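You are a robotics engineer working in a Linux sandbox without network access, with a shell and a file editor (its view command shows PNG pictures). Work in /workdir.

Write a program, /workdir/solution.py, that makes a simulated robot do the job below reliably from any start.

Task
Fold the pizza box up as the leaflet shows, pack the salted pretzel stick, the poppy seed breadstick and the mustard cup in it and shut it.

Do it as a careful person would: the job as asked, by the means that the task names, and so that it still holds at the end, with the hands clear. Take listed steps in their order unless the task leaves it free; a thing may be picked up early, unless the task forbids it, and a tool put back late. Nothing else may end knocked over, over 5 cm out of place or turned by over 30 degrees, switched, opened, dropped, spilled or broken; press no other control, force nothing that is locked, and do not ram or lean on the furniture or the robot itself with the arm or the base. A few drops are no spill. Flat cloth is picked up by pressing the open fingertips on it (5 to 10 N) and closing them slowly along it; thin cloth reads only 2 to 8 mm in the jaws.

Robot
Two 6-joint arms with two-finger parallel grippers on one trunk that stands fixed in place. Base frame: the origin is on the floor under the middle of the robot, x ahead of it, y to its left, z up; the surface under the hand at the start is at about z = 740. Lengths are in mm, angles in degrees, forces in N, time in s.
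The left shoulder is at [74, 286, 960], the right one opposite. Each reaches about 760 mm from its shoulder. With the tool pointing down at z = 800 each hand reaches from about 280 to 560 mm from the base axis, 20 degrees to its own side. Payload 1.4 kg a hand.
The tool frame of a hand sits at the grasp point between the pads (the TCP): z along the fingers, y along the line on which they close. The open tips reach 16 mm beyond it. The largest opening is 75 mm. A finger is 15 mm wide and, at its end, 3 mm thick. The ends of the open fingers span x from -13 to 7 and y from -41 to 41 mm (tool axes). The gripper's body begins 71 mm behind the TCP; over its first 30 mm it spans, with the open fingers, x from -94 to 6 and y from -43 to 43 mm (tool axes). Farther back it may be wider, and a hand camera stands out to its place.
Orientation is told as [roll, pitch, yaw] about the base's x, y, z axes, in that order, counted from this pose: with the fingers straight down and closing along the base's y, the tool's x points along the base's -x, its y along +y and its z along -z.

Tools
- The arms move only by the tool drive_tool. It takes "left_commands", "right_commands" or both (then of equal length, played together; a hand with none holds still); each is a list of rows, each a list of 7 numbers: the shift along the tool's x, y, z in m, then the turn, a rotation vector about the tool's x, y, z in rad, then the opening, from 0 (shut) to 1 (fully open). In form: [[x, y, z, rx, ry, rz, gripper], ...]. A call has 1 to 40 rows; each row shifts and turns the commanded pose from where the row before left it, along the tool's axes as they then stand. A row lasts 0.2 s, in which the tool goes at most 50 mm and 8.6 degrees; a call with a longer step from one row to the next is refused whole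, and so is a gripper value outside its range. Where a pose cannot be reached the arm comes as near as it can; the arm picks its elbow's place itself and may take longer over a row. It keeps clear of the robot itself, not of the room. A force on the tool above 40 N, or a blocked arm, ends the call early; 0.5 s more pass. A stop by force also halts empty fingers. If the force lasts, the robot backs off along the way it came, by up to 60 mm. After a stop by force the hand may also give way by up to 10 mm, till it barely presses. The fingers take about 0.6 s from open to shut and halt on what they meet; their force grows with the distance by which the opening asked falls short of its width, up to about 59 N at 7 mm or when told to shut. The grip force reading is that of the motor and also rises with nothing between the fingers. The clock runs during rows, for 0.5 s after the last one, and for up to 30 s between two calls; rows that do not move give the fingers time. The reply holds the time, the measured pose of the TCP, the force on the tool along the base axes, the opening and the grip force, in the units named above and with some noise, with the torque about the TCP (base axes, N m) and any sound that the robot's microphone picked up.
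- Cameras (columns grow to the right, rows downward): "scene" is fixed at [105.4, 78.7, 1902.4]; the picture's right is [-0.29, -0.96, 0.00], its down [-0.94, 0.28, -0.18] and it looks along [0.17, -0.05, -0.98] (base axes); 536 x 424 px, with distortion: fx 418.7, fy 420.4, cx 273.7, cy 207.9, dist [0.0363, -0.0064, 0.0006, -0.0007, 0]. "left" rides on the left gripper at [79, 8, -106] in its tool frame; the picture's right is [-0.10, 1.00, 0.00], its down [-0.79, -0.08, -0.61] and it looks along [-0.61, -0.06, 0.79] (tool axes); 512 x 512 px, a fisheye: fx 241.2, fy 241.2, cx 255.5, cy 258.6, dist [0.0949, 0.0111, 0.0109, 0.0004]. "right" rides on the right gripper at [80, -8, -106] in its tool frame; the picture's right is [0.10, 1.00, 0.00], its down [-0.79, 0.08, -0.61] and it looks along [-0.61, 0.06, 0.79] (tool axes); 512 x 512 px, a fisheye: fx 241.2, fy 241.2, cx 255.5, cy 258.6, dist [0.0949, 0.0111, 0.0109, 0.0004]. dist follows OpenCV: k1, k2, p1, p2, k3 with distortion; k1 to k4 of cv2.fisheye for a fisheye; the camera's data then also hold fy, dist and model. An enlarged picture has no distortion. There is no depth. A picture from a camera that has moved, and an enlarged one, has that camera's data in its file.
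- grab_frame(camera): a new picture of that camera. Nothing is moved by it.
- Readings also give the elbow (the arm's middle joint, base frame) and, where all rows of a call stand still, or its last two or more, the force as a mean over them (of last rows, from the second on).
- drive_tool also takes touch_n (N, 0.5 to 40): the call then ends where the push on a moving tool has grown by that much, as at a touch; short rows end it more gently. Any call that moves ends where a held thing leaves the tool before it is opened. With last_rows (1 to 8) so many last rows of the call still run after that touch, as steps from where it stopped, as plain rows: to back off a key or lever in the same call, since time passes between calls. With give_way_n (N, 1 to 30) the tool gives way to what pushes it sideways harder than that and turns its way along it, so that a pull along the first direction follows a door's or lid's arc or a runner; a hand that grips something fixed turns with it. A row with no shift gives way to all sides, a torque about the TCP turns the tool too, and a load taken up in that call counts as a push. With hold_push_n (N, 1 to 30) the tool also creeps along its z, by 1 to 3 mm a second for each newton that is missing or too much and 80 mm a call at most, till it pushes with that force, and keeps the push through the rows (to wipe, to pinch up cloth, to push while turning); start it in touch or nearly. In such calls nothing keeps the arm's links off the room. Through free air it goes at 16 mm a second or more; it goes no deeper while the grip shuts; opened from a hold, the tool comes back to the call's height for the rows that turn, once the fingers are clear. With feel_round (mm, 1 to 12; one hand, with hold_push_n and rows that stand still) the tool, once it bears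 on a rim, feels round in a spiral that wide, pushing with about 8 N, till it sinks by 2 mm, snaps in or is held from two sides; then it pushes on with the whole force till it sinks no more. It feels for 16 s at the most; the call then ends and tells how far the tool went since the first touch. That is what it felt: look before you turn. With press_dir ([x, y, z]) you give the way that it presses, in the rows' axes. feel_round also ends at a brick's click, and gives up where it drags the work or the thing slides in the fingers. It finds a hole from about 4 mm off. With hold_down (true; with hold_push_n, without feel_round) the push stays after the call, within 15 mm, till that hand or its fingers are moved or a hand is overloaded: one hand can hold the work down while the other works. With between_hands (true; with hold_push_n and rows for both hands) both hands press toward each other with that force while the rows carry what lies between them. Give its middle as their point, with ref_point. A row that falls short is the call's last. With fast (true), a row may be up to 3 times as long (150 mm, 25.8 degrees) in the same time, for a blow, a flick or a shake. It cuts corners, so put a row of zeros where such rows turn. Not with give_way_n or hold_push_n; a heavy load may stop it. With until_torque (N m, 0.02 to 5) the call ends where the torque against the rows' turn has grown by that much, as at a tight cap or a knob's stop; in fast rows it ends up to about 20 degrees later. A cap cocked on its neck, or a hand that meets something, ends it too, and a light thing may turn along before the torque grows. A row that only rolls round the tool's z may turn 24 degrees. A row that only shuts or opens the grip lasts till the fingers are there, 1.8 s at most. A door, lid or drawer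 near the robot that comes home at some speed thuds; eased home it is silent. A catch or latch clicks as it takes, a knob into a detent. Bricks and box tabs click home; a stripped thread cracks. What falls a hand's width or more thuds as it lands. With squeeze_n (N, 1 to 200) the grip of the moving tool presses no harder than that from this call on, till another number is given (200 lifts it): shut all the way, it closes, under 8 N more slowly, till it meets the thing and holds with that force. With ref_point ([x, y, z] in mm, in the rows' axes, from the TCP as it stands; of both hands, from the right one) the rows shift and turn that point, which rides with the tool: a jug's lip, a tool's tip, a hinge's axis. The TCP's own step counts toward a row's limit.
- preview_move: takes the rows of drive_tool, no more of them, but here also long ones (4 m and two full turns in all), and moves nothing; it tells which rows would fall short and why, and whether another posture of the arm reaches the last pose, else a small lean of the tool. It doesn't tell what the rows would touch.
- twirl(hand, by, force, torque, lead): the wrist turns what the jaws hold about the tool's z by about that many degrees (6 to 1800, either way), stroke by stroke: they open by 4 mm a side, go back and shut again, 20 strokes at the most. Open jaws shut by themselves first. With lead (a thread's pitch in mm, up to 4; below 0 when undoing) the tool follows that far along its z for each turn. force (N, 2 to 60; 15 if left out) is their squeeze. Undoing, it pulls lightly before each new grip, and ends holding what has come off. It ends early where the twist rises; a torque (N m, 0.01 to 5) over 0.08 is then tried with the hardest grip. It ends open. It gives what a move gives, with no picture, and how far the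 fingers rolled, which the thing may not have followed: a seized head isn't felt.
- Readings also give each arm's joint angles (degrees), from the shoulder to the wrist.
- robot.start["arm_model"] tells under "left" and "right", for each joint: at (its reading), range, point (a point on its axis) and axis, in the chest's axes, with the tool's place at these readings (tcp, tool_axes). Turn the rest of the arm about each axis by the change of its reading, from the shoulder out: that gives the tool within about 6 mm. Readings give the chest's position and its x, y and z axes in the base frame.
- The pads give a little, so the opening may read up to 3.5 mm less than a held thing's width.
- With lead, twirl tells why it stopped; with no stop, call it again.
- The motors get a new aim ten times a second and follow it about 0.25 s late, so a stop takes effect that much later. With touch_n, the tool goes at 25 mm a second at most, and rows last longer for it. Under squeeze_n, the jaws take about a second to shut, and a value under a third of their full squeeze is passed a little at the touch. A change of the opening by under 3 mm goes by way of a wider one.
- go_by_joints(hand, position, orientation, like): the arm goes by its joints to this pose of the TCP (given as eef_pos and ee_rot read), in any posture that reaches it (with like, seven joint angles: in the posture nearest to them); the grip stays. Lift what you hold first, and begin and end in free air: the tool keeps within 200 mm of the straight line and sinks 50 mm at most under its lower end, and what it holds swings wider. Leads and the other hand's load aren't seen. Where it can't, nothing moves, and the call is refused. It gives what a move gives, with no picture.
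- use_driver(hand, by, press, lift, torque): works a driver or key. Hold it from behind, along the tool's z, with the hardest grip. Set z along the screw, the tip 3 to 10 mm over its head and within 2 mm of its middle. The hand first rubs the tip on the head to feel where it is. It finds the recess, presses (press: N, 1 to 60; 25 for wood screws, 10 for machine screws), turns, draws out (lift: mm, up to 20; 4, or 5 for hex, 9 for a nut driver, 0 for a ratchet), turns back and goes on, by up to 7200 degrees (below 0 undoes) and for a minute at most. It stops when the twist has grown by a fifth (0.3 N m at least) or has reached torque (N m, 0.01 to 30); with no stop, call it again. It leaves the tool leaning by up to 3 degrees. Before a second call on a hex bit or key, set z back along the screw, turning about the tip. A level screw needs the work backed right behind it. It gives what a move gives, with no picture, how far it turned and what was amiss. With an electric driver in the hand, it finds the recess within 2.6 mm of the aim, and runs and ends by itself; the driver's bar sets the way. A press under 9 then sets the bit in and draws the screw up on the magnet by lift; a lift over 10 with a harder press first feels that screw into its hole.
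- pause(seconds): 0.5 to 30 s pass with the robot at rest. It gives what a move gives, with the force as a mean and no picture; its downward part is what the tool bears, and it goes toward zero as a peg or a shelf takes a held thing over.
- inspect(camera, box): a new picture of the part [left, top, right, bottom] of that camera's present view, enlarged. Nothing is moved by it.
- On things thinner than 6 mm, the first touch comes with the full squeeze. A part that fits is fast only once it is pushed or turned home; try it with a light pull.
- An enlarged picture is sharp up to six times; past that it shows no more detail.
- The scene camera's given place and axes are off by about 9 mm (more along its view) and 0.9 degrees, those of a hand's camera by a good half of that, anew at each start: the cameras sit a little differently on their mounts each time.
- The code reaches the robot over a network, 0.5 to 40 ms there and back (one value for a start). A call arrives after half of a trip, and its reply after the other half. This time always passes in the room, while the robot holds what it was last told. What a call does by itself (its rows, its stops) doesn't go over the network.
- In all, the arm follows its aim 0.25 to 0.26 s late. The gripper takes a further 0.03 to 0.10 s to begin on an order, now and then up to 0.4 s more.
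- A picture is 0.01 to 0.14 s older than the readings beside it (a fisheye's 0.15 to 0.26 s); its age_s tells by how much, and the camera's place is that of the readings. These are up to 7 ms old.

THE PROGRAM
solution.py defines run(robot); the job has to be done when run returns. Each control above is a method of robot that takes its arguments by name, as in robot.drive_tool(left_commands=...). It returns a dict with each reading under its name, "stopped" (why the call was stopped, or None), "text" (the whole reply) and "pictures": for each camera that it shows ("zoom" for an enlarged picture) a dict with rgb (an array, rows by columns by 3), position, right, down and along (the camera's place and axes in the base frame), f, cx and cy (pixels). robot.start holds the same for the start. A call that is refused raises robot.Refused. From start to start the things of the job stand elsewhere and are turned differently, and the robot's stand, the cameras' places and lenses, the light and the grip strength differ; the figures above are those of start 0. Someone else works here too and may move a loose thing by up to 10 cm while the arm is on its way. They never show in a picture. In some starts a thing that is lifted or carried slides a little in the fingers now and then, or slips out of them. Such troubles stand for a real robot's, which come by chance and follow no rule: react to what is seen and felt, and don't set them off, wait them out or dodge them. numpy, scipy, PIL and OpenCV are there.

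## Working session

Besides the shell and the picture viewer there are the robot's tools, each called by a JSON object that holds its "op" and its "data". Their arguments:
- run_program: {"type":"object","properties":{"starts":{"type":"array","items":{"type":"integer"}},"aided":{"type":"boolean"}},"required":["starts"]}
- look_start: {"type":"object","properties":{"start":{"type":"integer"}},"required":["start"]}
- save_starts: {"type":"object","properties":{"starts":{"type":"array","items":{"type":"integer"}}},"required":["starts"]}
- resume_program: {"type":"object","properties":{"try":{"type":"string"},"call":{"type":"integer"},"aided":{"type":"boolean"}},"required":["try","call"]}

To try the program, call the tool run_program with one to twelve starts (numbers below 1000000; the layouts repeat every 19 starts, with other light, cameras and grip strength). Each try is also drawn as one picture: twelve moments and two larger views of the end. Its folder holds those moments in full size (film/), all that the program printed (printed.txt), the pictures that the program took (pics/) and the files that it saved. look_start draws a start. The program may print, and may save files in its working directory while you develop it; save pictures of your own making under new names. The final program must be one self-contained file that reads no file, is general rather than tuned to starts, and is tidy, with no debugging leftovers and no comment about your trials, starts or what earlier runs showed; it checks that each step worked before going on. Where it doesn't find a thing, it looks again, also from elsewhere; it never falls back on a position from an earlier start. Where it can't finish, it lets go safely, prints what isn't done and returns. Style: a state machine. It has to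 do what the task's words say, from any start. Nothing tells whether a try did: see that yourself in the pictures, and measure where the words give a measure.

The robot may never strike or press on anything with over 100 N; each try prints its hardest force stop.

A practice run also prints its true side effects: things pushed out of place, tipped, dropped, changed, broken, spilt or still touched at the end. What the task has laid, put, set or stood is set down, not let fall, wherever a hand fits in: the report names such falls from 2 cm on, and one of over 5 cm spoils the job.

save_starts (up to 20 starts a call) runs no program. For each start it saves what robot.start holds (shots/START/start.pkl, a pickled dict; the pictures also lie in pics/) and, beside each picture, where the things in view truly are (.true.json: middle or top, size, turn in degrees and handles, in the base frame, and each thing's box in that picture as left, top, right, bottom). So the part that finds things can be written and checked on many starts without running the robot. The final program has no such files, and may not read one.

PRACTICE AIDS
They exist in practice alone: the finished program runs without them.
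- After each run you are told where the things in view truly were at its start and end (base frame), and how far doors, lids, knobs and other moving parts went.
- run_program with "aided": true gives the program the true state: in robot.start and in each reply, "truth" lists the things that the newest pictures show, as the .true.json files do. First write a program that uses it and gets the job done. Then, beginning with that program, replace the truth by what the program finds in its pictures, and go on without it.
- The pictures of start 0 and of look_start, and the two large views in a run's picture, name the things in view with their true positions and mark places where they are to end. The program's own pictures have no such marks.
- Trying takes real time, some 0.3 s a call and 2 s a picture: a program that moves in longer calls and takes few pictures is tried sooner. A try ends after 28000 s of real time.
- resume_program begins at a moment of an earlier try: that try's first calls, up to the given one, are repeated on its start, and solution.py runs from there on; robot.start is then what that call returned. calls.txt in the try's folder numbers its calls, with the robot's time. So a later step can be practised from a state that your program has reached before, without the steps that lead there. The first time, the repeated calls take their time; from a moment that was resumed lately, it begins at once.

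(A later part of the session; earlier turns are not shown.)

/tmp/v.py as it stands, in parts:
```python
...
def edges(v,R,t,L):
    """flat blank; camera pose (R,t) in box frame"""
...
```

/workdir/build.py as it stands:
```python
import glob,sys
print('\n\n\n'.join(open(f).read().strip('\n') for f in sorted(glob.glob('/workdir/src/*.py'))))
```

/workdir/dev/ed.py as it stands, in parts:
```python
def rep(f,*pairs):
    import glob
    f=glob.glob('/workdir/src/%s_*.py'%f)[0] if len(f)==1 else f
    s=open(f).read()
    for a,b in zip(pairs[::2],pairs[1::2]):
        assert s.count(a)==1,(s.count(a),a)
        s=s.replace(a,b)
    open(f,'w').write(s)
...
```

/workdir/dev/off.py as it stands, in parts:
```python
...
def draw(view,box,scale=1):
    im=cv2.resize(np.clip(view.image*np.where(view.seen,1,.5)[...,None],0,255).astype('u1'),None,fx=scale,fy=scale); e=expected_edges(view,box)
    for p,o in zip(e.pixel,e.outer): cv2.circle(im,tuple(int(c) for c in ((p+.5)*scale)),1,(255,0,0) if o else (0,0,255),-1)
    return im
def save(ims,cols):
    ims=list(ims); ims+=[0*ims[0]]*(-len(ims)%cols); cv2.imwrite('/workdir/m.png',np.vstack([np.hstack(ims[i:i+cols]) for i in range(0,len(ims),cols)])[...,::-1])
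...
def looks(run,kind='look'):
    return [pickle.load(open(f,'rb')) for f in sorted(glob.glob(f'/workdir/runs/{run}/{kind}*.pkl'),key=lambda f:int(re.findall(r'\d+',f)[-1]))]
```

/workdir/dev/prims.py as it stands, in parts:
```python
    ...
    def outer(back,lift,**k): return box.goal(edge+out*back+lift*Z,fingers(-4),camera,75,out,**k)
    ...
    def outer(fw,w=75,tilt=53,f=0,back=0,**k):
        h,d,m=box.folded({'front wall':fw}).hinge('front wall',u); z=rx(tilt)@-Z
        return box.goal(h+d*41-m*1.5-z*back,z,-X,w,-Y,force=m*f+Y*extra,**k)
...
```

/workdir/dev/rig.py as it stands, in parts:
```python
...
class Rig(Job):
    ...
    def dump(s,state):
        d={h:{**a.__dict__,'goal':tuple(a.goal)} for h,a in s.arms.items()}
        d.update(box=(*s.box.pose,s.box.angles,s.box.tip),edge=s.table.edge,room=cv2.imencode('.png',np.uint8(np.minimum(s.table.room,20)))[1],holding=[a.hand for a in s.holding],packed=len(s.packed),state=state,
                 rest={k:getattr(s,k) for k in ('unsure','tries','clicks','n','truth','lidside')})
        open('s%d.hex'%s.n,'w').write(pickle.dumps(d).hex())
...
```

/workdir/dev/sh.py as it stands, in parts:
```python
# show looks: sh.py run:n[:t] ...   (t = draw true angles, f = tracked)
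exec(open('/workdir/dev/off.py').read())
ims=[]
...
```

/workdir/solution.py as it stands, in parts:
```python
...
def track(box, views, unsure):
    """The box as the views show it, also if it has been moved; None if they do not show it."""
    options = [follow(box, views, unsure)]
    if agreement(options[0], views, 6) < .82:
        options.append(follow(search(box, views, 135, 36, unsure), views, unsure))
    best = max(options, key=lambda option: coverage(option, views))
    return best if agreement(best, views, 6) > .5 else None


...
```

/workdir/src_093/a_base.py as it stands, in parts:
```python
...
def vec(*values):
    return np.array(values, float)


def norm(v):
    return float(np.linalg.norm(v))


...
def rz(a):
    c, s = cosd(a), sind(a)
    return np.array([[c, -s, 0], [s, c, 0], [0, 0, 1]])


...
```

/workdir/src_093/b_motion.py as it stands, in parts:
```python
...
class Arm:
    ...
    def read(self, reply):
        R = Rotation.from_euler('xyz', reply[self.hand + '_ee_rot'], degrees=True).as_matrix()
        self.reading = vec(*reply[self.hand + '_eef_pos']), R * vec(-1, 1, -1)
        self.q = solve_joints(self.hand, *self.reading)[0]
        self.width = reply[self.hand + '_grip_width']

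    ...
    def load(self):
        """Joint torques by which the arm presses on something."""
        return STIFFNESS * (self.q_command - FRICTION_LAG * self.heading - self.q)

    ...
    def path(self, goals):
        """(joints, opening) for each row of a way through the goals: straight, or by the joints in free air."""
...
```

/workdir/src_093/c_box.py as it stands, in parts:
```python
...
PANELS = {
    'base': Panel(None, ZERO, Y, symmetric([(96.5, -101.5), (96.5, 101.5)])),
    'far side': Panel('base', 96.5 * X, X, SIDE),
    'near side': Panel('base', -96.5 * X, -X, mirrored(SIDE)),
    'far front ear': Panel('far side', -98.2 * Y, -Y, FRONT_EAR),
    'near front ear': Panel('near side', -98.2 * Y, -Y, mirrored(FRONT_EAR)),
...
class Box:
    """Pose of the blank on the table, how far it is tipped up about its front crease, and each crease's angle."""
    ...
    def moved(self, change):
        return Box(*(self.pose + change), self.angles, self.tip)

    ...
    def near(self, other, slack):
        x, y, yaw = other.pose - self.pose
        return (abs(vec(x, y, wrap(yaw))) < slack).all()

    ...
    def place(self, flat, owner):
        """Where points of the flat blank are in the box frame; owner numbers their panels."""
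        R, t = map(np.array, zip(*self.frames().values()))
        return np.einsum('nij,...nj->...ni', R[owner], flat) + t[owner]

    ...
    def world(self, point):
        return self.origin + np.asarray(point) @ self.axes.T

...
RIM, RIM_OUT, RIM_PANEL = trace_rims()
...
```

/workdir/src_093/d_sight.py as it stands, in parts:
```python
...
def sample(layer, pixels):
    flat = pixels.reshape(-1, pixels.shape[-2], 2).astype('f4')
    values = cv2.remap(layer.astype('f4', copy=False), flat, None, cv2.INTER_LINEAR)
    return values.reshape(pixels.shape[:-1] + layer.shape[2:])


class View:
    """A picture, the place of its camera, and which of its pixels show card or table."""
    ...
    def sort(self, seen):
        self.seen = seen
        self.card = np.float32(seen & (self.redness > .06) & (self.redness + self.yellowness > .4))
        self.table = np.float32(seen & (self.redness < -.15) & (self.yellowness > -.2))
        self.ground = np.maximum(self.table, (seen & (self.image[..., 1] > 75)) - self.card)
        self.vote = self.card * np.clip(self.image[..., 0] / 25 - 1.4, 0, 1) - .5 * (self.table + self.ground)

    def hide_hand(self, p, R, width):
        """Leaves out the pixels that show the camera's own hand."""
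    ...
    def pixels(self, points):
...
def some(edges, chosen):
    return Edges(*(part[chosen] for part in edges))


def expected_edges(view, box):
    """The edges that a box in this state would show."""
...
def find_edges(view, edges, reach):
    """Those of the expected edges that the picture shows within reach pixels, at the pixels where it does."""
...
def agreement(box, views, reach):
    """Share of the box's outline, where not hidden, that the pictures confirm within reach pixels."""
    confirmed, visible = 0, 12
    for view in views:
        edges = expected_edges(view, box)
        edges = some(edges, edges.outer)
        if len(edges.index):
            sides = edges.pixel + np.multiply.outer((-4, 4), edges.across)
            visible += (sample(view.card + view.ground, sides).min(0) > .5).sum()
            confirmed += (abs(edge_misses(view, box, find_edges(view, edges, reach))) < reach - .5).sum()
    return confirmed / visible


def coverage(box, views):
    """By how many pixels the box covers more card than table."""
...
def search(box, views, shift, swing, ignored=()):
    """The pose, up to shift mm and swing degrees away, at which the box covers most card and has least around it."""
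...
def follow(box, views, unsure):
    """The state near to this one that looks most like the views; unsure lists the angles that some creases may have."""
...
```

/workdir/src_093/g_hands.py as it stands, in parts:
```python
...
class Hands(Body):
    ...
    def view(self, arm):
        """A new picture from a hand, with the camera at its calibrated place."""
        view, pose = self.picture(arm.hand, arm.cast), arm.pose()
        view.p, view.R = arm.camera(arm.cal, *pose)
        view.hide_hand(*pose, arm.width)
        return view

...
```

View /workdir/m.png

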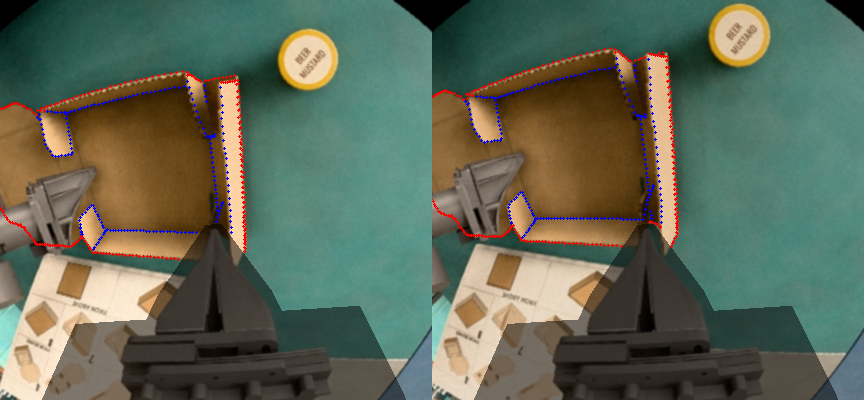

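```bash
cd /workdir && sed -n 1,6p runs/094_start64/log.txt | cut -c1-700; cat > t.py <<'E'
exec(open('/workdir/dev/off.py').read())
log=open('runs/094_start64/log.txt').read()
m=re.findall(r'\[array\(\[([^\]]*)\]\), array\(\[([^\]]*)\]\)\]\n',log); print(m)
casts=[np.array([float(x) for x in s.replace(',',' ').split()])/100 for s in m[-1]]
d=pickle.load(open('runs/094_start64/look307.pkl','rb'))
ims=[]
for cast in ((0,0),casts[0]):
    p,cp,cR,tp,tR,w=d['raw'][0]
    v=View(p,cast); v.p,v.R=cp,cR; v.hide_hand(tp,tR,w); V=[v]
    b=Box(*d['prior']); a=follow(b,V,{}); s=follow(search(b,V,135,36,{}),V,{})
    print(cast,[(o.pose,round(agreement(o,V,6),2),coverage(o,V)) for o in (a,s)])
    im=draw(v,a); mk=np.uint8(np.dstack([v.card*255,v.table*255,(v.ground-v.table).clip(0,1)*255]))
    ims+=[im,mk]
    pts=[(275,130),(275,200),(200,150),(180,245),(60,140),(100,200),(100,320)]
    print([(v.image[y,x].round(),round(float(v.redness[y,x]),2),round(float(v.yellowness[y,x]),2)) for x,y in pts])
save(ims,2)
E
python3 t.py
```

```text
== survey 0 t=0
misses [2.1 1.2 3. 3.1 2.2 2.2 0.9 2.5 1.7 1.6 2.2 1.7 2.7 3. 3.9 3.2 2.4 2. 2.3 2.2 2.1] [array([9.4, 9.6, 9.5, 9.7, 9.3, 9.3, 9.2, 9.3, 9.3, 9.5, 9.6]), array([9.2, 9.5, 9.3, 9. , 9.1, 9.1, 9.2, 8.5, 9.2, 8.9])] [2, 2]
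[311.9 0.4 183.2] [[0.66, -0.25, 0.24, 1.63, -1.06, 0.7, 0.06, 0.03, 0.58, 0.71, 1.24, 1.81, -2.13, 0.34, -0.76, 0.17, 4.03, 0.39, -12.07, -0.29, 0.57, 0.03], [0.37, 0.61, -0.23, -0.05, 0.53, -0.51, 0.04, 0.02, 0.51, 0.69, -2.23, -2.1, -0.58, -0.2, -1.15, 0.09, -5.18, 2.25, 6.79, -0.39, -0.5, 0.16]] 100 [array([6.5, 12.3]), array([4.5, 13.4])]
== fold_sides 80 t=89
 look 84 [312.5 0.7 183.3] ERR [-4.5 2. 0.4] | box=(317, -1, -177, 0)
 90 hold r(-32 54 6) L(2 1 -3) F(3 -1 -26)20 w0.0 
[('6.5, 12.3', '4.5, 13.4'), ('-1.1, -0.9, 0.8', '-2.3, 0.6, -6.8'), ('-1.1, -0.8, 0.2', '-2.4, 0.1, -7. ')]
(0, 0) [(array([ 384.3,   55.8, -183.4]), np.float64(0.68), np.float32(31135.262)), (array([ 384.3,   55.8, -183.4]), np.float64(0.68), np.float32(31135.262))]
[(array([250., 206., 158.], dtype=float32), 0.19, 0.26), (array([252., 211., 164.], dtype=float32), 0.18, 0.24), (array([107.,  75.,  28.], dtype=float32), 0.34, 0.91), (array([198., 151.,  97.], dtype=float32), 0.26, 0.43), (array([141., 103.,  56.], dtype=float32), 0.3, 0.58), (array([114., 104.,  92.], dtype=float32), 0.09, 0.11), (array([244., 222., 195.], dtype=float32), 0.09, 0.13)]
[-0. -0.  0.] [(array([ 384.3,   55.9, -183.3]), np.float64(0.73), np.float32(31742.738)), (array([ 384.3,   55.9, -183.3]), np.float64(0.73), np.float32(31742.738))]
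[(array([250., 206., 158.], dtype=float32), 0.2, 0.26), (array([252., 211., 164.], dtype=float32), 0.19, 0.25), (array([107.,  75.,  28.], dtype=float32), 0.35, 0.91), (array([198., 151.,  97.], dtype=float32), 0.28, 0.44), (array([141., 103.,  56.], dtype=float32), 0.31, 0.59), (array([114., 104.,  92.], dtype=float32), 0.11, 0.12), (array([244., 222., 195.], dtype=float32), 0.1, 0.14)]
```

View /workdir/m.png

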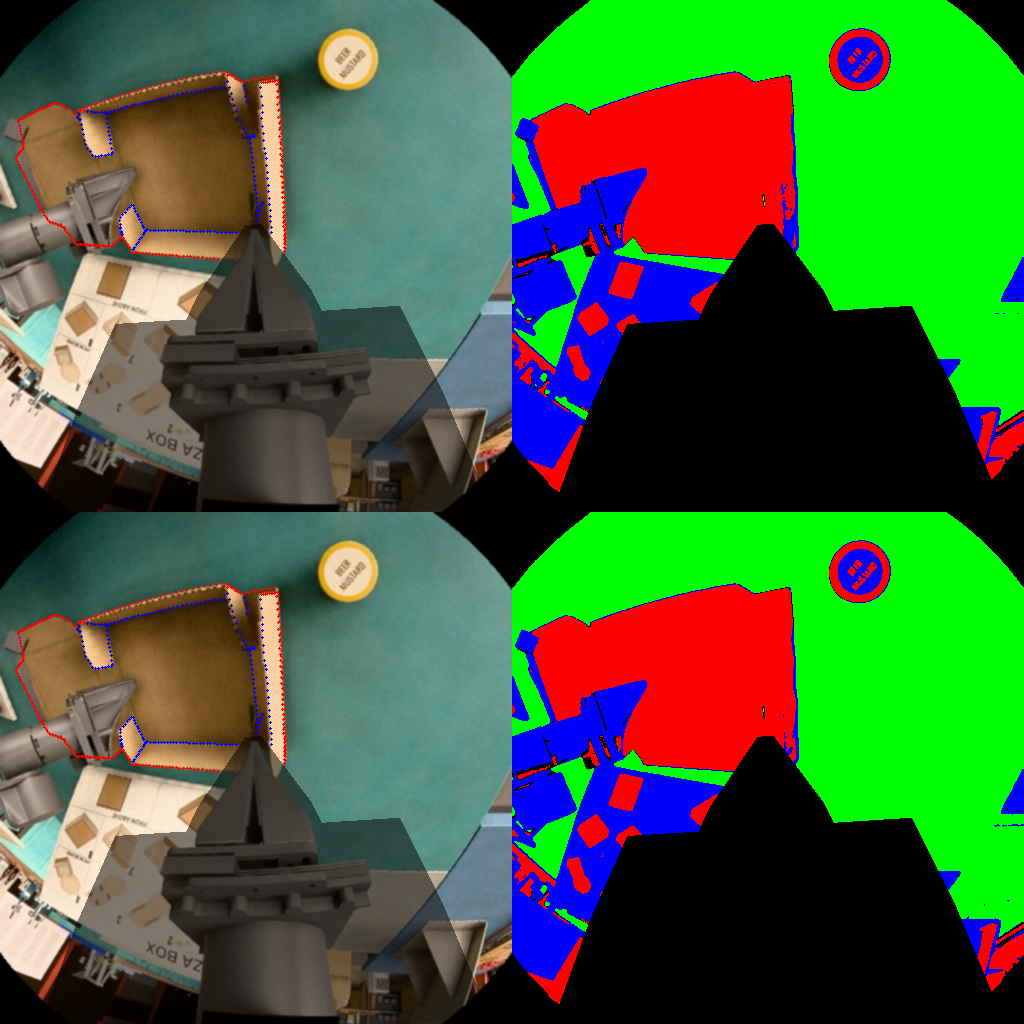

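```bash
cd /workdir && cat >> dev/off.py <<'E'
def casts_of(run):
    log=open(f'/workdir/runs/{run}/log.txt').read()
    m=re.findall(r'\[array\(\[([^\],]*,[^\],]*)\]\), array\(\[([^\],]*,[^\],]*)\]\)\]\n',log)
    return [np.array([float(x) for x in s.replace(',',' ').split()])/100 for s in m[-1]] if m else None
def cviews(d,casts):
    V=[]
    for p,cp,cR,tp,tR,w in d['raw']:
        left=(tR.T@(np.array(p['right'])))[0]<0
        v=View(p,casts[0 if left else 1]); v.p,v.R=cp,cR; v.hide_hand(tp,tR,w); V.append(v)
    return V
E
cat > t.py <<'E'
exec(open('/workdir/dev/off.py').read())
import os
from multiprocessing import Pool
runs=[r for r in sorted(os.listdir('runs')) if r>='085' and os.path.exists(f'runs/{r}/log.txt') and casts_of(r)]
print(len(runs),runs)
def one(r):
    c=casts_of(r); H=np.zeros((2,26,40))
    for d in looks(r)[2::2]:
        if d['unsure'] or not d['true'] or d['who'] in('put_down',): continue
        b=Box(*d['prior'])
        if norm((b.pose-d['true'][:3])[:2])>9: continue
        for v in cviews(d,c):
            px=np.int32(v.pixels(b.world(b.place(RIM,RIM_PANEL)))); m=np.zeros(v.seen.shape,np.uint8)
            for n in range(len(PANELS)): cv2.fillPoly(m,[px[RIM_PANEL==n]],1)
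            inn=(cv2.erode(m,np.ones((9,9),np.uint8))>0)&v.seen
            out=(cv2.dilate(m,np.ones((61,61),np.uint8))>0)&(cv2.dilate(m,np.ones((15,15),np.uint8))==0)&v.seen
            for k,s in enumerate((inn,out)):
                s=s&(v.redness>0)
                H[k]+=np.histogram2d(v.image[...,0][s],(v.redness+v.yellowness)[s],[np.arange(0,261,10),np.arange(-.2,1.41,.04)])[0]
    return H
with Pool(4) as p: Hs=p.map(one,runs)
pickle.dump((runs,Hs),open('/tmp/h.pkl','wb'))
H=sum(Hs)
for k in (0,1):
    print('card' if k==0 else 'around'); print('     ',' '.join('%3d'%round(x*100) for x in np.arange(-.2,1.0,.04)))
    for i in range(8,26): print('%3d %6d'%(i*10,H[k,i].sum()/100),' '.join('%3d'%round(x) for x in (100*H[k,i]/max(1,H[k,i].sum()))[:30]))
for r in runs: print(r,np.round(np.array(casts_of(r)).ravel()*100),end='; ')
E
nproc; python3 t.py
```

```text
2
32 ['085_start21', '085_start28', '085_start29', '085_start30', '085_start32', '085_start33', '085_start35', '085_start37', '086_start22', '086_start29', '086_start32', '086_start35', '086_start36', '087_start38', '087_start39', '087_start40', '087_start41', '087_start42', '087_start43', '087_start44', '087_start45', '092_start46', '092_start47', '092_start48', '092_start49', '092_start50', '092_start51', '092_start52', '092_start53', '092_start54', '092_start55', '094_start64']
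card
      -20 -16 -12  -8  -4   0   4   8  12  16  20  24  28  32  36  40  44  48  52  56  60  64  68  72  76  80  84  88  92  96
 80   4046   0   0   0   0   0   0   0   0   0   0   0   0   0   0   0   0   0   0   0   0   0   0   0   0   1   3   3   3   4   5
 90   4874   0   0   0   0   0   0   0   0   0   0   0   0   0   0   0   0   0   0   0   0   0   1   2   3   5   5   5   6   6   7
100   5196   0   0   0   0   0   0   0   0   0   0   0   0   0   0   0   0   0   0   0   0   1   4   6   6   7   8   8   8   8   8
110   6290   0   0   0   0   0   0   0   0   0   0   0   0   0   0   0   0   0   0   0   2   7   8  10  10  11   9   8   7   7   6
120   7988   0   0   0   0   0   0   0   0   0   0   0   0   0   0   0   0   0   0   1   6  12  17  17  12   9   6   5   4   3   2
130  10300   0   0   0   0   0   0   0   0   0   0   0   0   0   0   0   0   0   0   3  15  23  23  13   7   4   3   2   1   1   1
140  12608   0   0   0   0   0   0   0   0   0   0   0   0   0   0   0   0   0   1   8  24  31  18   7   4   2   1   0   0   0   1
150  14071   0   0   0   0   0   0   0   0   0   0   0   0   0   0   0   0   0   1  14  34  30  11   5   2   1   0   0   0   0   0
160  12804   0   0   0   0   0   0   0   0   0   0   0   0   0   0   0   0   0   4  22  41  21   8   3   1   0   0   0   0   0   0
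170   9467   0   0   0   0   0   0   0   0   0   0   0   0   0   0   0   0   1   7  30  36  19   5   1   0   0   0   0   0   0   0
180   6269   0   0   0   0   0   0   0   0   0   0   0   0   0   0   0   0   2   9  33  35  15   4   1   0   0   0   0   0   0   0
190   3328   0   0   0   0   0   0   0   0   0   0   0   0   0   0   0   0   4  10  34  30  17   3   0   0   0   0   0   0   0   0
200   2189   0   0   0   0   0   0   0   0   0   0   0   0   0   0   0   1   4  11  27  39  16   1   0   0   0   0   0   0   0   0
210   1734   0   0   0   0   0   0   0   0   0   0   0   0   0   0   0   1   3  10  31  38  14   0   0   0   0   0   0   0   0   0
220   1024   0   0   0   0   0   0   0   0   0   0   0   0   0   0   1   2   4   9  18  53  11   0   0   0   0   0   0   0   0   0
230    690   0   0   0   0   0   0   0   0   0   0   1   1   0   0   1   4   4   6  24  54   2   0   0   0   0   0   0   0   0   0
240    391   0   0   0   0   0   0   0   0   0   0   0   1   0   1   4   6   5   6  48  27   0   0   0   0   0   0   0   0   0   0
250    189   0   0   0   0   0   0   0   0   0   1   3   2   3   7  10   7   9  10  45   4   0   0   0   0   0   0   0   0   0   0
around
      -20 -16 -12  -8  -4   0   4   8  12  16  20  24  28  32  36  40  44  48  52  56  60  64  68  72  76  80  84  88  92  96
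 80    784   0   0   0   0   2   9  15   8   4   5   9  13  23  10   2   0   0   0   0   0   0   0   0   0   0   0   0   0   0   0
 90   1171   0   0   0   0   1   4   8   7   5  12  10  12  29  10   1   0   0   0   0   0   0   0   0   0   0   0   0   0   0   0
100   1479   0   0   0   0   0   2   8  14  18  15   9   9  16   4   1   0   0   0   0   0   0   0   0   0   0   0   0   0   0   0
110   1241   0   0   0   1   0   2  11  19  22  12  12  10   7   2   0   0   0   0   0   0   0   0   0   0   0   0   0   0   0   0
120    899   0   0   0   0   0   2  18  19  12  11  15  15   3   1   0   0   0   0   0   0   0   0   0   0   0   0   0   0   0   0
130    766   0   0   0   0   0   3  17  18  31  12   9   6   1   0   0   0   0   0   0   0   0   0   0   0   0   0   0   0   0   0
140    695   0   0   0   0   1   4  14  18  45   9   4   1   0   0   0   0   0   0   0   0   0   0   0   0   0   0   0   0   0   0
150    847   0   0   0   0   1   2  14  17  47  16   0   0   0   0   0   0   0   0   0   0   0   0   1   0   0   0   0   0   0   0
160   1020   0   0   0   0   1   2  17  16  46  17   0   0   0   0   0   0   0   0   0   0   0   0   0   0   0   0   0   0   0   0
170    804   0   0   0   0   1   3  19  18  44  12   0   0   0   0   0   0   0   0   0   0   0   0   0   0   0   0   0   0   0   0
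180    526   0   0   0   0   2   6  22  20  43   4   0   0   0   0   0   0   0   0   0   0   0   0   0   0   0   0   0   0   0   0
190    348   0   0   0   0   2   9  21  23  37   2   1   0   0   0   0   0   0   0   0   0   0   0   0   0   0   0   0   0   0   0
200    266   0   0   0   0   2   9  20  34  26   2   1   0   0   0   0   0   0   0   0   0   0   0   0   0   0   0   0   0   0   0
210    229   0   0   0   0   3   9  23  39  17   2   1   0   0   0   0   0   0   0   0   0   0   0   0   0   0   0   0   0   0   0
220    163   0   0   0   0   4  12  21  45   5   4   1   1   1   0   0   0   0   0   0   0   0   0   0   0   0   0   0   1   0   0
230    101   0   0   0   0   7  13  20  38   4   4   2   1   1   1   1   0   0   0   0   0   0   0   0   0   0   0   1   1   1   0
240     92   0   0   0   0   6  23  17  30   6   4   2   1   1   1   1   1   1   1   0   1   0   0   0   0   0   0   0   0   0   0
250     58   0   0   0   1   4  17  24  22   9  10   4   2   1   1   1   0   0   0   0   0   0   0   0   0   0   0   0   0   0   0
085_start21 [ 8. 10. 10. 11.]; 085_start28 [0. 7. 0. 7.]; 085_start29 [2. 0. 4. 2.]; 085_start30 [ 1.  5. -1.  2.]; 085_start32 [ 1. -5. -1. -6.]; 085_start33 [3. 2. 5. 4.]; 085_start35 [-3.  3. -0.  3.]; 085_start37 [-1.  1.  0.  2.]; 086_start22 [-3. -8. -1. -8.]; 086_start29 [2. 0. 4. 2.]; 086_start32 [ 1. -5. -1. -6.]; 086_start35 [-3.  3. -0.  3.]; 086_start36 [-1.  4. -2. -2.]; 087_start38 [3. 5. 0. 2.]; 087_start39 [4. 4. 3. 5.]; 087_start40 [-0.  1.  1.  2.]; 087_start41 [5. 8. 2. 4.]; 087_start42 [-0.  3.  3.  4.]; 087_start43 [ 1.  2. -1. -0.]; 087_start44 [ 1. -1.  1. -5.]; 087_start45 [ 8. 12.  6. 10.]; 092_start46 [-6. -4. -3. -4.]; 092_start47 [-2.  0. -4. -0.]; 092_start48 [-3.  4.  1.  6.]; 092_start49 [ 1. -0.  1. -5.]; 092_start50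 [ 3.  9. 13. 18.]; 092_start51 [-6. -6. -7. -8.]; 092_start52 [ 1. -3.  0. -4.]; 092_start53 [ 0. -3. -5. -5.]; 092_start54 [-2. -3. -4. -2.]; 092_start55 [3. 4. 2. 4.]; 094_start64 [ 6. 12.  4. 13.]; 
```

```bash
cd /workdir && cat dev/ed.py && cat > e.py <<'E'
exec(open('dev/ed.py').read())
rep('d',"""        self.card = np.float32(seen & (self.redness > .06) & (self.redness + self.yellowness > .4))
""","""        pale = np.interp(self.image[..., 0], (210, 250), (1, .5))   # card loses its colour in a glare
        self.card = np.float32(seen & (self.redness > .06) & (self.redness + self.yellowness > .4 * pale))
""","""            sides = edges.pixel + np.multiply.outer((-4, 4), edges.across)
            visible += (sample(view.card + view.ground, sides).min(0) > .5).sum()
""","""            within = sample(view.card + view.table, edges.pixel - 4 * edges.across)
            beyond = sample(view.card + view.ground, edges.pixel + 4 * edges.across)
            visible += (np.minimum(within, beyond) > .5).sum()
""")
E
cat > t.py <<'E'
exec(open('/workdir/dev/off.py').read())
import os
from multiprocessing import Pool
runs=[r for r in sorted(os.listdir('runs')) if r>='087' and os.path.exists(f'runs/{r}/log.txt') and casts_of(r)]+['085_start21']
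def expose(d,g):
    raw=[]
    for p,*r in d['raw']:
        x=p['rgb']*g; x=np.where(x>200,200+55*np.tanh((x-200)/55),x) if g>1 else x
        raw.append((dict(p,rgb=np.uint8(x)),*r))
    return dict(d,raw=raw)
def one(r):
    c=casts_of(r); out=[]; rng=np.random.default_rng(1)
    for d in looks(r):
        if d['unsure'] or not d['true']: continue
        b=Box(*d['prior'])
        if norm((b.pose-d['true'][:3])[:2])>12: continue
        row=[len(d['raw'])]; a=rng.uniform(0,360); sh=vec(*(rz(a)@X*rng.uniform(40,100))[:2],rng.uniform(-20,20))
        for g in (1,1.3,.65):
            V=cviews(expose(d,g),c); f=follow(b,V,{}); row.append(agreement(f,V,6))
            if g==1: w=follow(b.moved(sh),V,{}); wrong=agreement(w,V,6) if norm((w.pose-f.pose)[:2])>15 else np.nan
        out.append((r,d['n'],d['who'],row+[wrong]))
    return out
with Pool(2) as p: R=sum(p.map(one,runs),[])
A=np.array([r[3] for r in R]); np.set_printoptions(precision=2)
for k in (1,2):
    B=A[A[:,0]==k]; print(k,len(B),[np.nanpercentile(B[:,i],(0,1,5,50)) for i in (1,2,3)],'wrong',np.nanpercentile(B[:,4],(50,90,95,99,100)))
for r in sorted(R,key=lambda r:r[3][1])[:6]: print(r[:3],np.array(r[3]))
for r in sorted(R,key=lambda r:min(r[3][2:4]))[:6]: print(r[:3],np.array(r[3]))
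E
time python3 t.py; python3 e.py; python3 t.py
```

```text
def rep(f,*pairs):
    import glob
    f=glob.glob('/workdir/src/%s_*.py'%f)[0] if len(f)==1 else f
    s=open(f).read()
    for a,b in zip(pairs[::2],pairs[1::2]):
        assert s.count(a)==1,(s.count(a),a)
        s=s.replace(a,b)
    open(f,'w').write(s)
def cut(f,a,b,new):
    import glob
    f=glob.glob('/workdir/src/%s_*.py'%f)[0] if len(f)==1 else f
    s=open(f).read(); assert s.count(a)==1,(s.count(a),a); i=s.index(a); j=s.index(b,i+1) if b else len(s)
    open(f,'w').write(s[:i]+new+s[j:])
1 141 [array([0.48, 0.51, 0.64, 0.81]), array([0.39, 0.47, 0.64, 0.8 ]), array([0.46, 0.51, 0.56, 0.83])] wrong [0.14 0.31 0.34 0.43 0.56]
2 122 [array([0.7 , 0.83, 0.86, 0.97]), array([0.66, 0.74, 0.8 , 0.95]), array([0.64, 0.77, 0.78, 0.96])] wrong [0.19 0.36 0.4  0.48 0.5 ]
('094_start64', 307, 'fold_front_wall') [1.   0.48 0.39 0.55 0.17]
('094_start64', 327, 'fold_front_wall') [1.   0.5  0.45 0.54 0.12]
('092_start48', 542, 'put_down') [1.   0.53 0.65 0.46 0.03]
('092_start48', 506, 'put_down') [1.   0.6  0.59 0.56 0.  ]
('087_start42', 142, 'fold_sides') [1.   0.61 0.66 0.61 0.08]
('087_start45', 322, 'fold_front_wall') [1.   0.62 0.54 0.67 0.22]
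('094_start64', 307, 'fold_front_wall') [1.   0.48 0.39 0.55 0.17]
('094_start64', 327, 'fold_front_wall') [1.   0.5  0.45 0.54 0.12]
('092_start48', 542, 'put_down') [1.   0.53 0.65 0.46 0.03]
('092_start48', 289, 'fold_front_wall') [1.   0.67 0.74 0.49 0.14]
('092_start53', 316, 'fold_front_wall') [1.   0.8  0.5  0.91 0.09]
('092_start48', 316, 'fold_front_wall') [1.   0.68 0.79 0.54 0.24]
1 141 [array([0.53, 0.61, 0.69, 0.86]), array([0.59, 0.66, 0.71, 0.86]), array([0.46, 0.51, 0.58, 0.87])] wrong [0.18 0.36 0.44 0.52 0.58]
2 122 [array([0.77, 0.84, 0.88, 0.97]), array([0.73, 0.86, 0.91, 0.97]), array([0.71, 0.77, 0.78, 0.97])] wrong [0.22 0.41 0.46 0.53 0.55]
('092_start48', 542, 'put_down') [1.   0.53 0.65 0.46 0.04]
('092_start48', 506, 'put_down') [1.   0.6  0.59 0.56 0.  ]
('087_start42', 142, 'fold_sides') [1.   0.63 0.68 0.61 0.12]
('085_start21', 659, 'put_down') [1.   0.63 0.66 0.54 0.18]
('087_start42', 162, 'fold_sides') [1.   0.64 0.68 0.58 0.21]
('092_start48', 289, 'fold_front_wall') [1.   0.67 0.74 0.49 0.18]
('092_start48', 542, 'put_down') [1.   0.53 0.65 0.46 0.04]
('092_start48', 289, 'fold_front_wall') [1.   0.67 0.74 0.49 0.18]
('092_start48', 316, 'fold_front_wall') [1.   0.69 0.79 0.54 0.33]
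('085_start21', 659, 'put_down') [1.   0.63 0.66 0.54 0.18]
('092_start48', 142, 'fold_sides') [1.   0.67 0.7  0.56 0.07]
('092_start48', 506, 'put_down') [1.   0.6  0.59 0.56 0.  ]
real	0m42.179s
user	1m14.947s
sys	0m1.921s
```

```bash
cd /workdir && cat > t2.py <<'E'
exec(open('/workdir/dev/off.py').read())
ims=[];mks=[]
for r,n in (('092_start48',542),('087_start42',142),('092_start48',289)):
    d=pickle.load(open(f'runs/{r}/look{n}.pkl','rb')); V=cviews(d,casts_of(r)); v=V[0]; b=follow(Box(*d['prior']),V,{})
    e=expected_edges(v,b); e=some(e,e.outer); f=find_edges(v,e,6)
    im=np.clip(v.image*np.where(v.seen,1,.5)[...,None],0,255).astype('u1').copy()
    for i,p in zip(e.index,e.pixel): cv2.circle(im,tuple(int(c+.5) for c in p),1,(0,255,0) if i in f.index else (255,0,0),-1)
    ims.append(im[:360]); mks.append(np.uint8(np.dstack([v.card*255,v.table*255,(v.ground-v.table).clip(0,1)*255]))[:360])
save(ims+mks,3)
E
python3 t2.py
```

```text
(no output)
```

View /workdir/m.png

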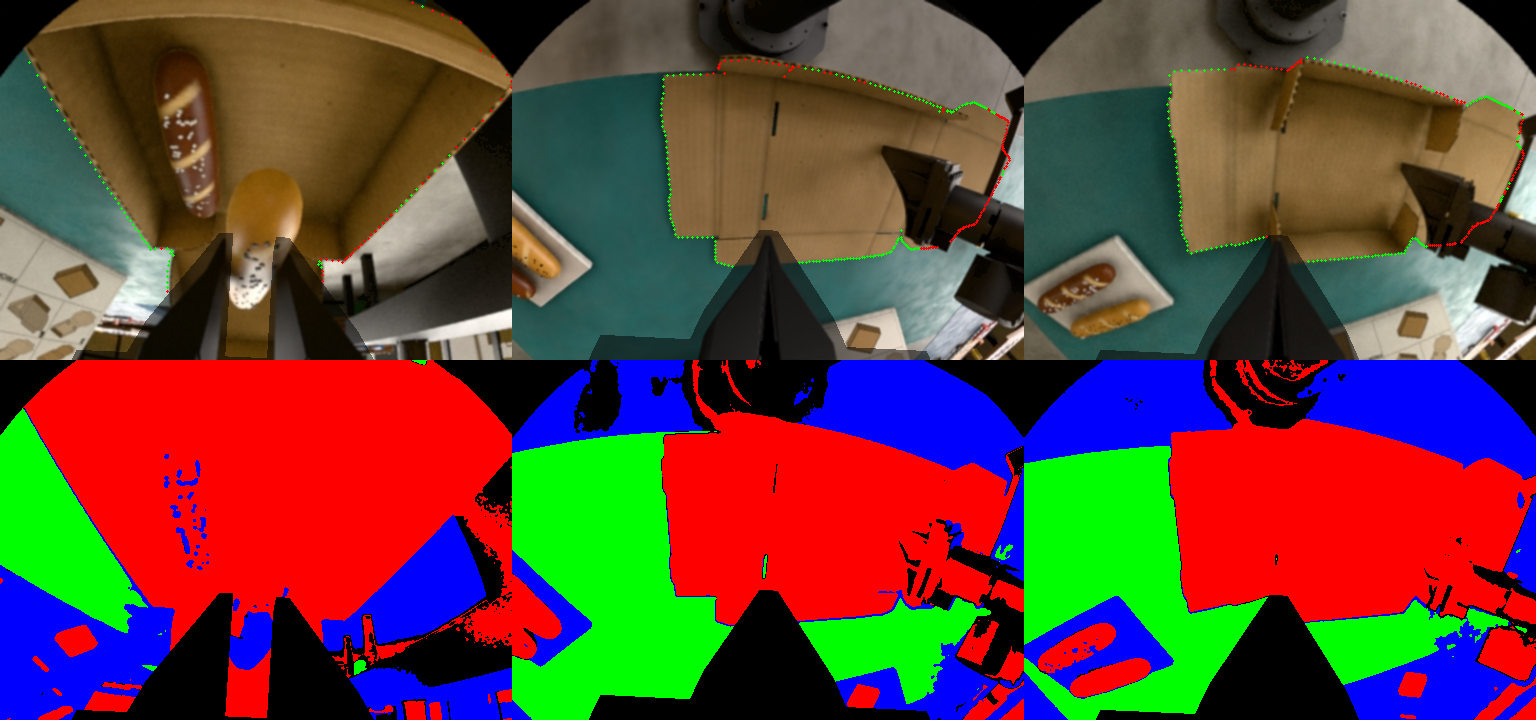

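```bash
cd /workdir && grep -n "def near" -A4 src/c_box.py && cat > e.py <<'E'
exec(open('dev/ed.py').read())
rep('d',"""    return best if agreement(best, views, 6) > .5 else None
""","""    needed = .3 if best.near(box, (6, 6, 3)) else .5
    return best if agreement(best, views, 6) > needed else None
""")
E
python3 e.py; python3 dev/dry.py 2>&1 | grep -v "{}" | grep -v "{'sight_from .': ([^)]*)}"; python3 build.py > solution.py; python3 -m py_compile solution.py; wc solution.py; cat src/e_survey.py src/f_things.py
```

```text
64:    def near(self, other, slack):
65-        x, y, yaw = other.pose - self.pose
66-        return (abs(vec(x, y, wrap(yaw))) < slack).all()
67-
68-    def lid_angle(self):
 1892 11023 89691 solution.py
# ---------------------------------------------------------------- calibration and free table

# Joint offsets, sag, the shoulder's shift and turn, the camera's shift and turn.
CAL_SPREAD = np.repeat([2, 3, .05, .2, 8, 1, 6, .5], [5, 1, 2, 2, 3, 3, 3, 3])
FINGERTIP_FRAME = [135, 150, 375, 390]


def find_fingertips(view):
    """Pixels of the two open fingertips in an enlarged picture with card behind them."""
    colour = view.image[:290] @ vec(1, 0, -1)
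    count, labels = cv2.connectedComponents(np.uint8(colour < .55 * np.median(colour)))
    tips = []
    for number in range(1, count):
        rows, columns = np.nonzero(labels == number)
        if len(rows) > 900 and rows[-1] == len(colour) - 1 and rows[0] > 60:
            tips.append((columns[rows <= rows[20]].mean(), rows[:20].mean()))
    return np.array(sorted(tips))


def sighting_weight(sighting):
    """Matrix that turns a miss in a sighted camera's place and turn into standard deviations."""
    box, view, _ = sighting
    edges = find_edges(view, expected_edges(view, box), 3)
    J = np.array([edge_misses(view.moved(step), box, edges) - edge_misses(view, box, edges) for step in np.eye(6)])
    covariance = np.linalg.inv(J @ J.T + 1e-4 * np.eye(6)) + np.diag(np.repeat([.5, .12], 3) ** 2)
    return np.linalg.inv(np.linalg.cholesky(covariance))


def calibrate(box, shots, fingertips):
    """Fits both arms to the camera places that the blank gave; returns the blank, the fits and each shot's miss.

    shots holds each arm's (joint readings, sighting), fingertips its (enlarged view, pixels, opening).
    """
    weights = np.array([sighting_weight(sighting) for arm in shots for _, sighting in shots[arm]])

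    def cals(x):
        return [(arm, arm.cal + change) for arm, change in zip(shots, x[3:].reshape(len(shots), -1))]

    def camera_misses(x):
        guess, rows = box.moved(x[:3]), []
        for arm, cal in cals(x):
            for q, (blank, view, _) in shots[arm]:
                p, R = arm.camera(cal, *true_pose(arm.hand, cal, q))
                rows.append(np.r_[guess.world(blank.local(view.p)) - p,
                                  turn_of(guess.axes @ blank.axes.T @ view.R @ R.T)])
        return np.einsum('nij,nj->ni', weights, rows)

    def misses(x):
        rows = [camera_misses(x)]
        for arm, cal in cals(x):
            view, pixels, width = fingertips[arm]
            view.p, view.R = arm.camera(cal, ZERO, np.eye(3))
            rows.append((view.pixels(vec(4.5, 0, 15.3) + np.outer((-1, 1), Y) * (width / 2 + 2.2)) - pixels) / .7)
        return np.concatenate(rows, axis=None)

    spread = np.r_[30, 30, 8, np.tile(CAL_SPREAD, len(shots))]
    unknowns = np.zeros(len(spread))
    for scale in (30, 3):
        unknowns = settle(misses, (2 * scale) ** 2, unknowns, spread, scale)
    return box.moved(unknowns[:3]), cals(unknowns), np.linalg.norm(camera_misses(unknowns), axis=1)


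class Table:
    """How much free table there is around each place; the air before its near edge counts as free."""

    CELL, CORNER = 5, vec(0, -700)

    def __init__(self, blank, sightings):
        grid = np.moveaxis(np.mgrid[0:900:self.CELL, -700:700:self.CELL, TABLE:TABLE + 1][..., 0], 0, -1)
        free = cv2.dilate(np.uint8(panel_at(blank.local(grid)) >= 0), np.ones((5, 5), np.uint8)) > 0
        for box, view, _ in sightings:
            free |= sample(view.table, view.pixels(box.world(blank.local(grid)))) > .9
        edge = (free[:, 80:-80].mean(1) > .7).argmax()
        free[:edge + 2] = True
        self.edge = edge * self.CELL
        self.room = cv2.distanceTransform(cv2.medianBlur(np.uint8(free), 3), cv2.DIST_L2, 3).T * self.CELL

    def spot(self, box, x, y, yaw):
        """The box standing clear of everything, as near as may be to a pose that is told for a lid on the left."""
        wish = Box(*box.unmirrored(x, y, yaw), box.angles)
        rim = box.place(RIM, RIM_PANEL)[::3]
        rim = rim[rim[:, 2] < 60]
        rim = np.vstack([rim, [vec(u, rim[:, 1].min() - 22, 0) for u in (-10, 15, 40)]])
        shifts = np.array(list(product(range(-40, 41, 4), range(-100, 101, 5), [0])), float)
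        choices = []
        for swing in range(-12, 13, 3):
            points = wish.moved(swing * Z).world(rim) + shifts[:, None]
            crowding = np.maximum(16 - sample(self.room, (points[..., :2] - self.CORNER) / self.CELL), 0)
            overhang = np.maximum(self.edge + 45 - x - shifts[:, 0], 0)
            cost = (crowding ** 2).sum(1) / 40 + overhang + shifts ** 2 @ vec(15, 30, 1) ** -2 + (swing / 6) ** 2
            choices.append((cost.min(), *shifts[cost.argmin(), :2], swing))
        return wish.moved(min(choices)[1:])


# ---------------------------------------------------------------- the things to pack

# Place across the tray, size, grip force, and the side of the table on which to look first.
Thing = namedtuple('Thing', 'name u length width squeeze side')
PRETZEL = Thing('salted pretzel stick', 50, 150, 37, 4, -1)
POPPY = Thing('poppy seed breadstick', 1, 150, 37, 4, -1)
CUP = Thing('mustard cup', -55, 53, 53, 8, 1)
THINGS = PRETZEL, POPPY, CUP
BOARD = 12

# Middle of a thing's foot, and the way in which it is longest.
Find = namedtuple('Find', 'foot axis')
# A held thing, the goals for taking it and setting it down, and the box that these were planned for.
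Load = namedtuple('Load', 'thing pick place box')


def in_tray(box, points):
    return abs(box.local(points)[..., :2]).max(-1) < 92


def well_placed(thing, find, box):
    """Whether a thing lies in the tray with room left for the other things, the wings and the flap."""
    ends = box.local(find.foot + np.outer((-.5, .5), find.axis) * (thing.length - thing.width))
    return (abs(ends[:, :2] - (thing.u, 2)) < (12, 72)).all()


def plan_grasp(arm, thing, find, box):
    """Goals for taking a thing and for setting it down in the tray, with the fingers as upright as the reach allows."""
    axis = arm.outward(find.foot) if thing is CUP else find.axis
    headings = (rz(20 * arm.side * box.lid_side) @ X, X) if thing is CUP else (Y, -Y)
    leans = sorted(product(range(-35, 36, 5), range(-15, 16, 3)), key=lambda lean: abs(lean[0]) + 3 * abs(lean[1]))

    def on(foot, heading, along, across):
        R = axes(-Z, -heading) @ ry(-along) @ rx(across)
        depth = 10 - (thing.width / 2 + 11) * abs(sind(across)) - 4 * abs(sind(along))
        return Goal(foot + 14.5 * Z - R @ vec(-1, 0, TIP - depth), R, 0, step=10)

    def room(goal):
        return min(arm.aim(raised(goal, lift))[1] for lift in (0, 80))

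    for lean in leans:
        pick = max((on(find.foot, heading, *lean) for heading in (axis, -axis)), key=room)
        place = max((on(box.world(vec(thing.u, 2, 3)), box.axes @ heading, *lean) for heading in headings), key=room)
        if min(room(pick), room(place)) > 3:
            return pick, place
    raise GiveUp(f'the {thing.name} is out of reach')


def in_the_way(box, pick):
    """How many of the box's rim points an open hand would meet as it comes down on a thing beside the box."""
    x, y, z = ((box.world(box.place(RIM, RIM_PANEL)) - pick.p) @ pick.R).T
    up = TIP - z
    back, camera, side = np.minimum(12 + .84 * up, 102), np.where(up > 90, 110, 14), np.minimum(47 + up / 3, 72)
    return 0 if in_tray(box, pick.p) else ((-back < x) & (x < camera) & (abs(y) < side)).sum()


def outside(thing, yaw):
    """Map, in cells of 2 mm, of the distance outside a thing's outline."""
    along, across, _ = np.tensordot(rz(-yaw), np.mgrid[-90:91:2, -90:91:2, 0:1][..., 0], 1)
    return np.hypot(np.maximum(abs(along) - (thing.length - thing.width) / 2, 0), across) - thing.width / 2


def mean_over(layer, cells):
    return cv2.filter2D(np.float32(layer), -1, np.float32(cells / cells.sum()), borderType=cv2.BORDER_CONSTANT)


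def morphed(layer, how, size):
    return cv2.morphologyEx(np.float32(layer), how, cv2.getStructuringElement(cv2.MORPH_ELLIPSE, (size, size)))


def rate_stick(view, pixels, thing, seen, on_card):
    """For each heading, a map of how much each place looks like the middle of this stick."""
    brown = seen * sample(view.redness - .5 * np.clip(view.yellowness, .3, .9) > .12, pixels)
    brown = morphed(morphed(brown, cv2.MORPH_OPEN, 2), cv2.MORPH_CLOSE, 11)
    light = np.where(seen, np.log(sample(view.image[..., 0], pixels) + 15), 6)
    bright = seen * (morphed(light, cv2.MORPH_TOPHAT, 25) > .25)
    for palest in .35, .7:
        golden = sample(view.card * np.clip((view.redness + view.yellowness - palest) / .3, 0, 1), pixels)
        crust = np.maximum(brown, golden * np.where(on_card, bright * (thing is POPPY), seen)) + .15 * ~seen
        for yaw in range(0, 180, 2):
            distance = outside(thing, yaw)
            kind = (mean_over(brown, distance < -3) > .3) == (thing is PRETZEL)
            yield yaw, kind * (mean_over(crust, distance < 0) - mean_over(crust, abs(distance - 4) < 4))


def rate_cup(view, pixels, thing, seen, on_card):
    """A map of how much each place looks like the middle of a white label in a yellow ring, with no white around it."""
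    yellow = seen * sample(view.yellowness - 3 * abs(view.redness - .05) > .25, pixels)
    white = seen * sample((abs(view.redness) < .2) & (abs(view.yellowness) < .4), pixels)
    table, distance = sample(view.table, pixels), outside(thing, 0)
    label = mean_over(white, distance < -5)
    ringed = np.minimum(label, mean_over(morphed(yellow, cv2.MORPH_DILATE, 3), abs(distance + 2.5) < 2))
    patch = np.where(seen, 1 - table, .4)
    alone = mean_over(patch, distance < 0) - mean_over(patch * (1 - yellow), abs(distance - 5) < 5)
    yield 0, np.where(on_card, ringed, alone * np.minimum(4 * ringed, .8 + .2 * label))


def find_thing(view, thing, box):
    """Where a view shows a thing on the table, on the board or in the tray; None if it does not."""
    height = (30 if thing is CUP else 14) * Z
    grid = np.moveaxis(np.mgrid[-340:340:2, -340:340:2, 0:1][..., 0], 0, -1) + vec(*view.p[:2], TABLE + 6) + height
    pixels, share = view.pixels(grid), first_hit(box, box.local(view.p), box.local(grid))
    on_card = in_tray(box, grid) & (share > 1)
    beside_box = (morphed(np.isfinite(share), cv2.MORPH_DILATE, 9) == 0) & (grid[..., 0] > 120)
    seen = (sample(view.seen, pixels) > .9) & (on_card | beside_box)
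    rates = (rate_cup if thing is CUP else rate_stick)(view, pixels, thing, seen, on_card)
    score, cell, yaw = max((rate.max(), np.unravel_index(rate.argmax(), rate.shape), yaw) for yaw, rate in rates)
    if score < .5:
        return None
    on_table = mean_over(sample(view.table, pixels), abs(outside(thing, yaw) - 8) < 4)[cell] > .5
    level = TABLE + (3 if on_card[cell] else 0 if on_table else BOARD)
    ray = grid[cell] - view.p
    return Find(view.p + ray * (level + height[2] - view.p[2]) / ray[2] - height, rz(yaw) @ X)
```

```bash
cd /workdir && ls runs/093_start56 runs/093_start56/film; python3 -c "
from PIL import Image
import glob
for f in ['runs/093_start56/film.png']+sorted(glob.glob('runs/093_start56/film/*')): print(f,Image.open(f).size)"; ls runs/093_start56/pics | tail -30
```

```text
runs/093_start56:
calls.txt
film
film.png
pics
printed.txt
solution.py

runs/093_start56/film:
00_0s.png
01_32s.png
02_54s.png
03_93s.png
04_125s.png
05_191s.png
06_242s.png
07_340s.png
08_424s.png
09_592s.png
10_695s.png
11_774s.png
runs/093_start56/film.png (1280, 1000)
runs/093_start56/film/00_0s.png (640, 400)
runs/093_start56/film/01_32s.png (640, 400)
runs/093_start56/film/02_54s.png (640, 400)
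runs/093_start56/film/03_93s.png (640, 400)
runs/093_start56/film/04_125s.png (640, 400)
runs/093_start56/film/05_191s.png (640, 400)
runs/093_start56/film/06_242s.png (640, 400)
runs/093_start56/film/07_340s.png (640, 400)
runs/093_start56/film/08_424s.png (640, 400)
runs/093_start56/film/09_592s.png (640, 400)
runs/093_start56/film/10_695s.png (640, 400)
runs/093_start56/film/11_774s.png (640, 400)
536_right.json
536_right.png
540_right.json
540_right.png
550_right.json
550_right.png
557_right.json
557_right.png
560_right.json
560_right.png
561_left.json
561_left.png
566_left.json
566_left.png
572_left.json
572_left.png
575_left.json
575_left.png
585_left.json
585_left.png
592_left.json
592_left.png
595_right.json
595_right.png
596_left.json
596_left.png
639_right.json
639_right.png
640_left.json
640_left.png
```

```bash
cd /workdir && cp solution.py solution_095.py && rm -rf src_095 && cp -r src src_095 && cat > dev/ends.py <<'E'
# ends.py 093 [from to] -> m.png : per try the tray before shutting, the last hand picture and the last film frame
import sys,glob,re,cv2,json,numpy as np
runs=sorted(glob.glob(f'/workdir/runs/{sys.argv[1]}_*'),key=lambda r:int(r.split('start')[-1]))
if len(sys.argv)>2: runs=runs[int(sys.argv[2]):int(sys.argv[3])]
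tiles=[]
for r in runs:
    P=sorted(glob.glob(r+'/pics/*.png'),key=lambda f:int(re.findall(r'(\d+)_',f.split('/')[-1])[0]))
    a,b=(cv2.resize(cv2.imread(P[i])[20:320,40:472],(288,200),interpolation=cv2.INTER_AREA) for i in (-4,-2))
    c=cv2.resize(cv2.imread(sorted(glob.glob(r+'/film/*'))[-1]),(320,200),interpolation=cv2.INTER_AREA)
    t=np.hstack([a,b,c]); cv2.putText(t,r.split('start')[-1],(4,20),0,.7,(255,255,255),2); tiles.append(t)
tiles+=[0*tiles[0]]*(len(tiles)%2)
cv2.imwrite('/workdir/m.png',np.vstack([np.hstack(tiles[i:i+2]) for i in range(0,len(tiles),2)]))
E
python3 dev/ends.py 093
```

```text
(no output)
```

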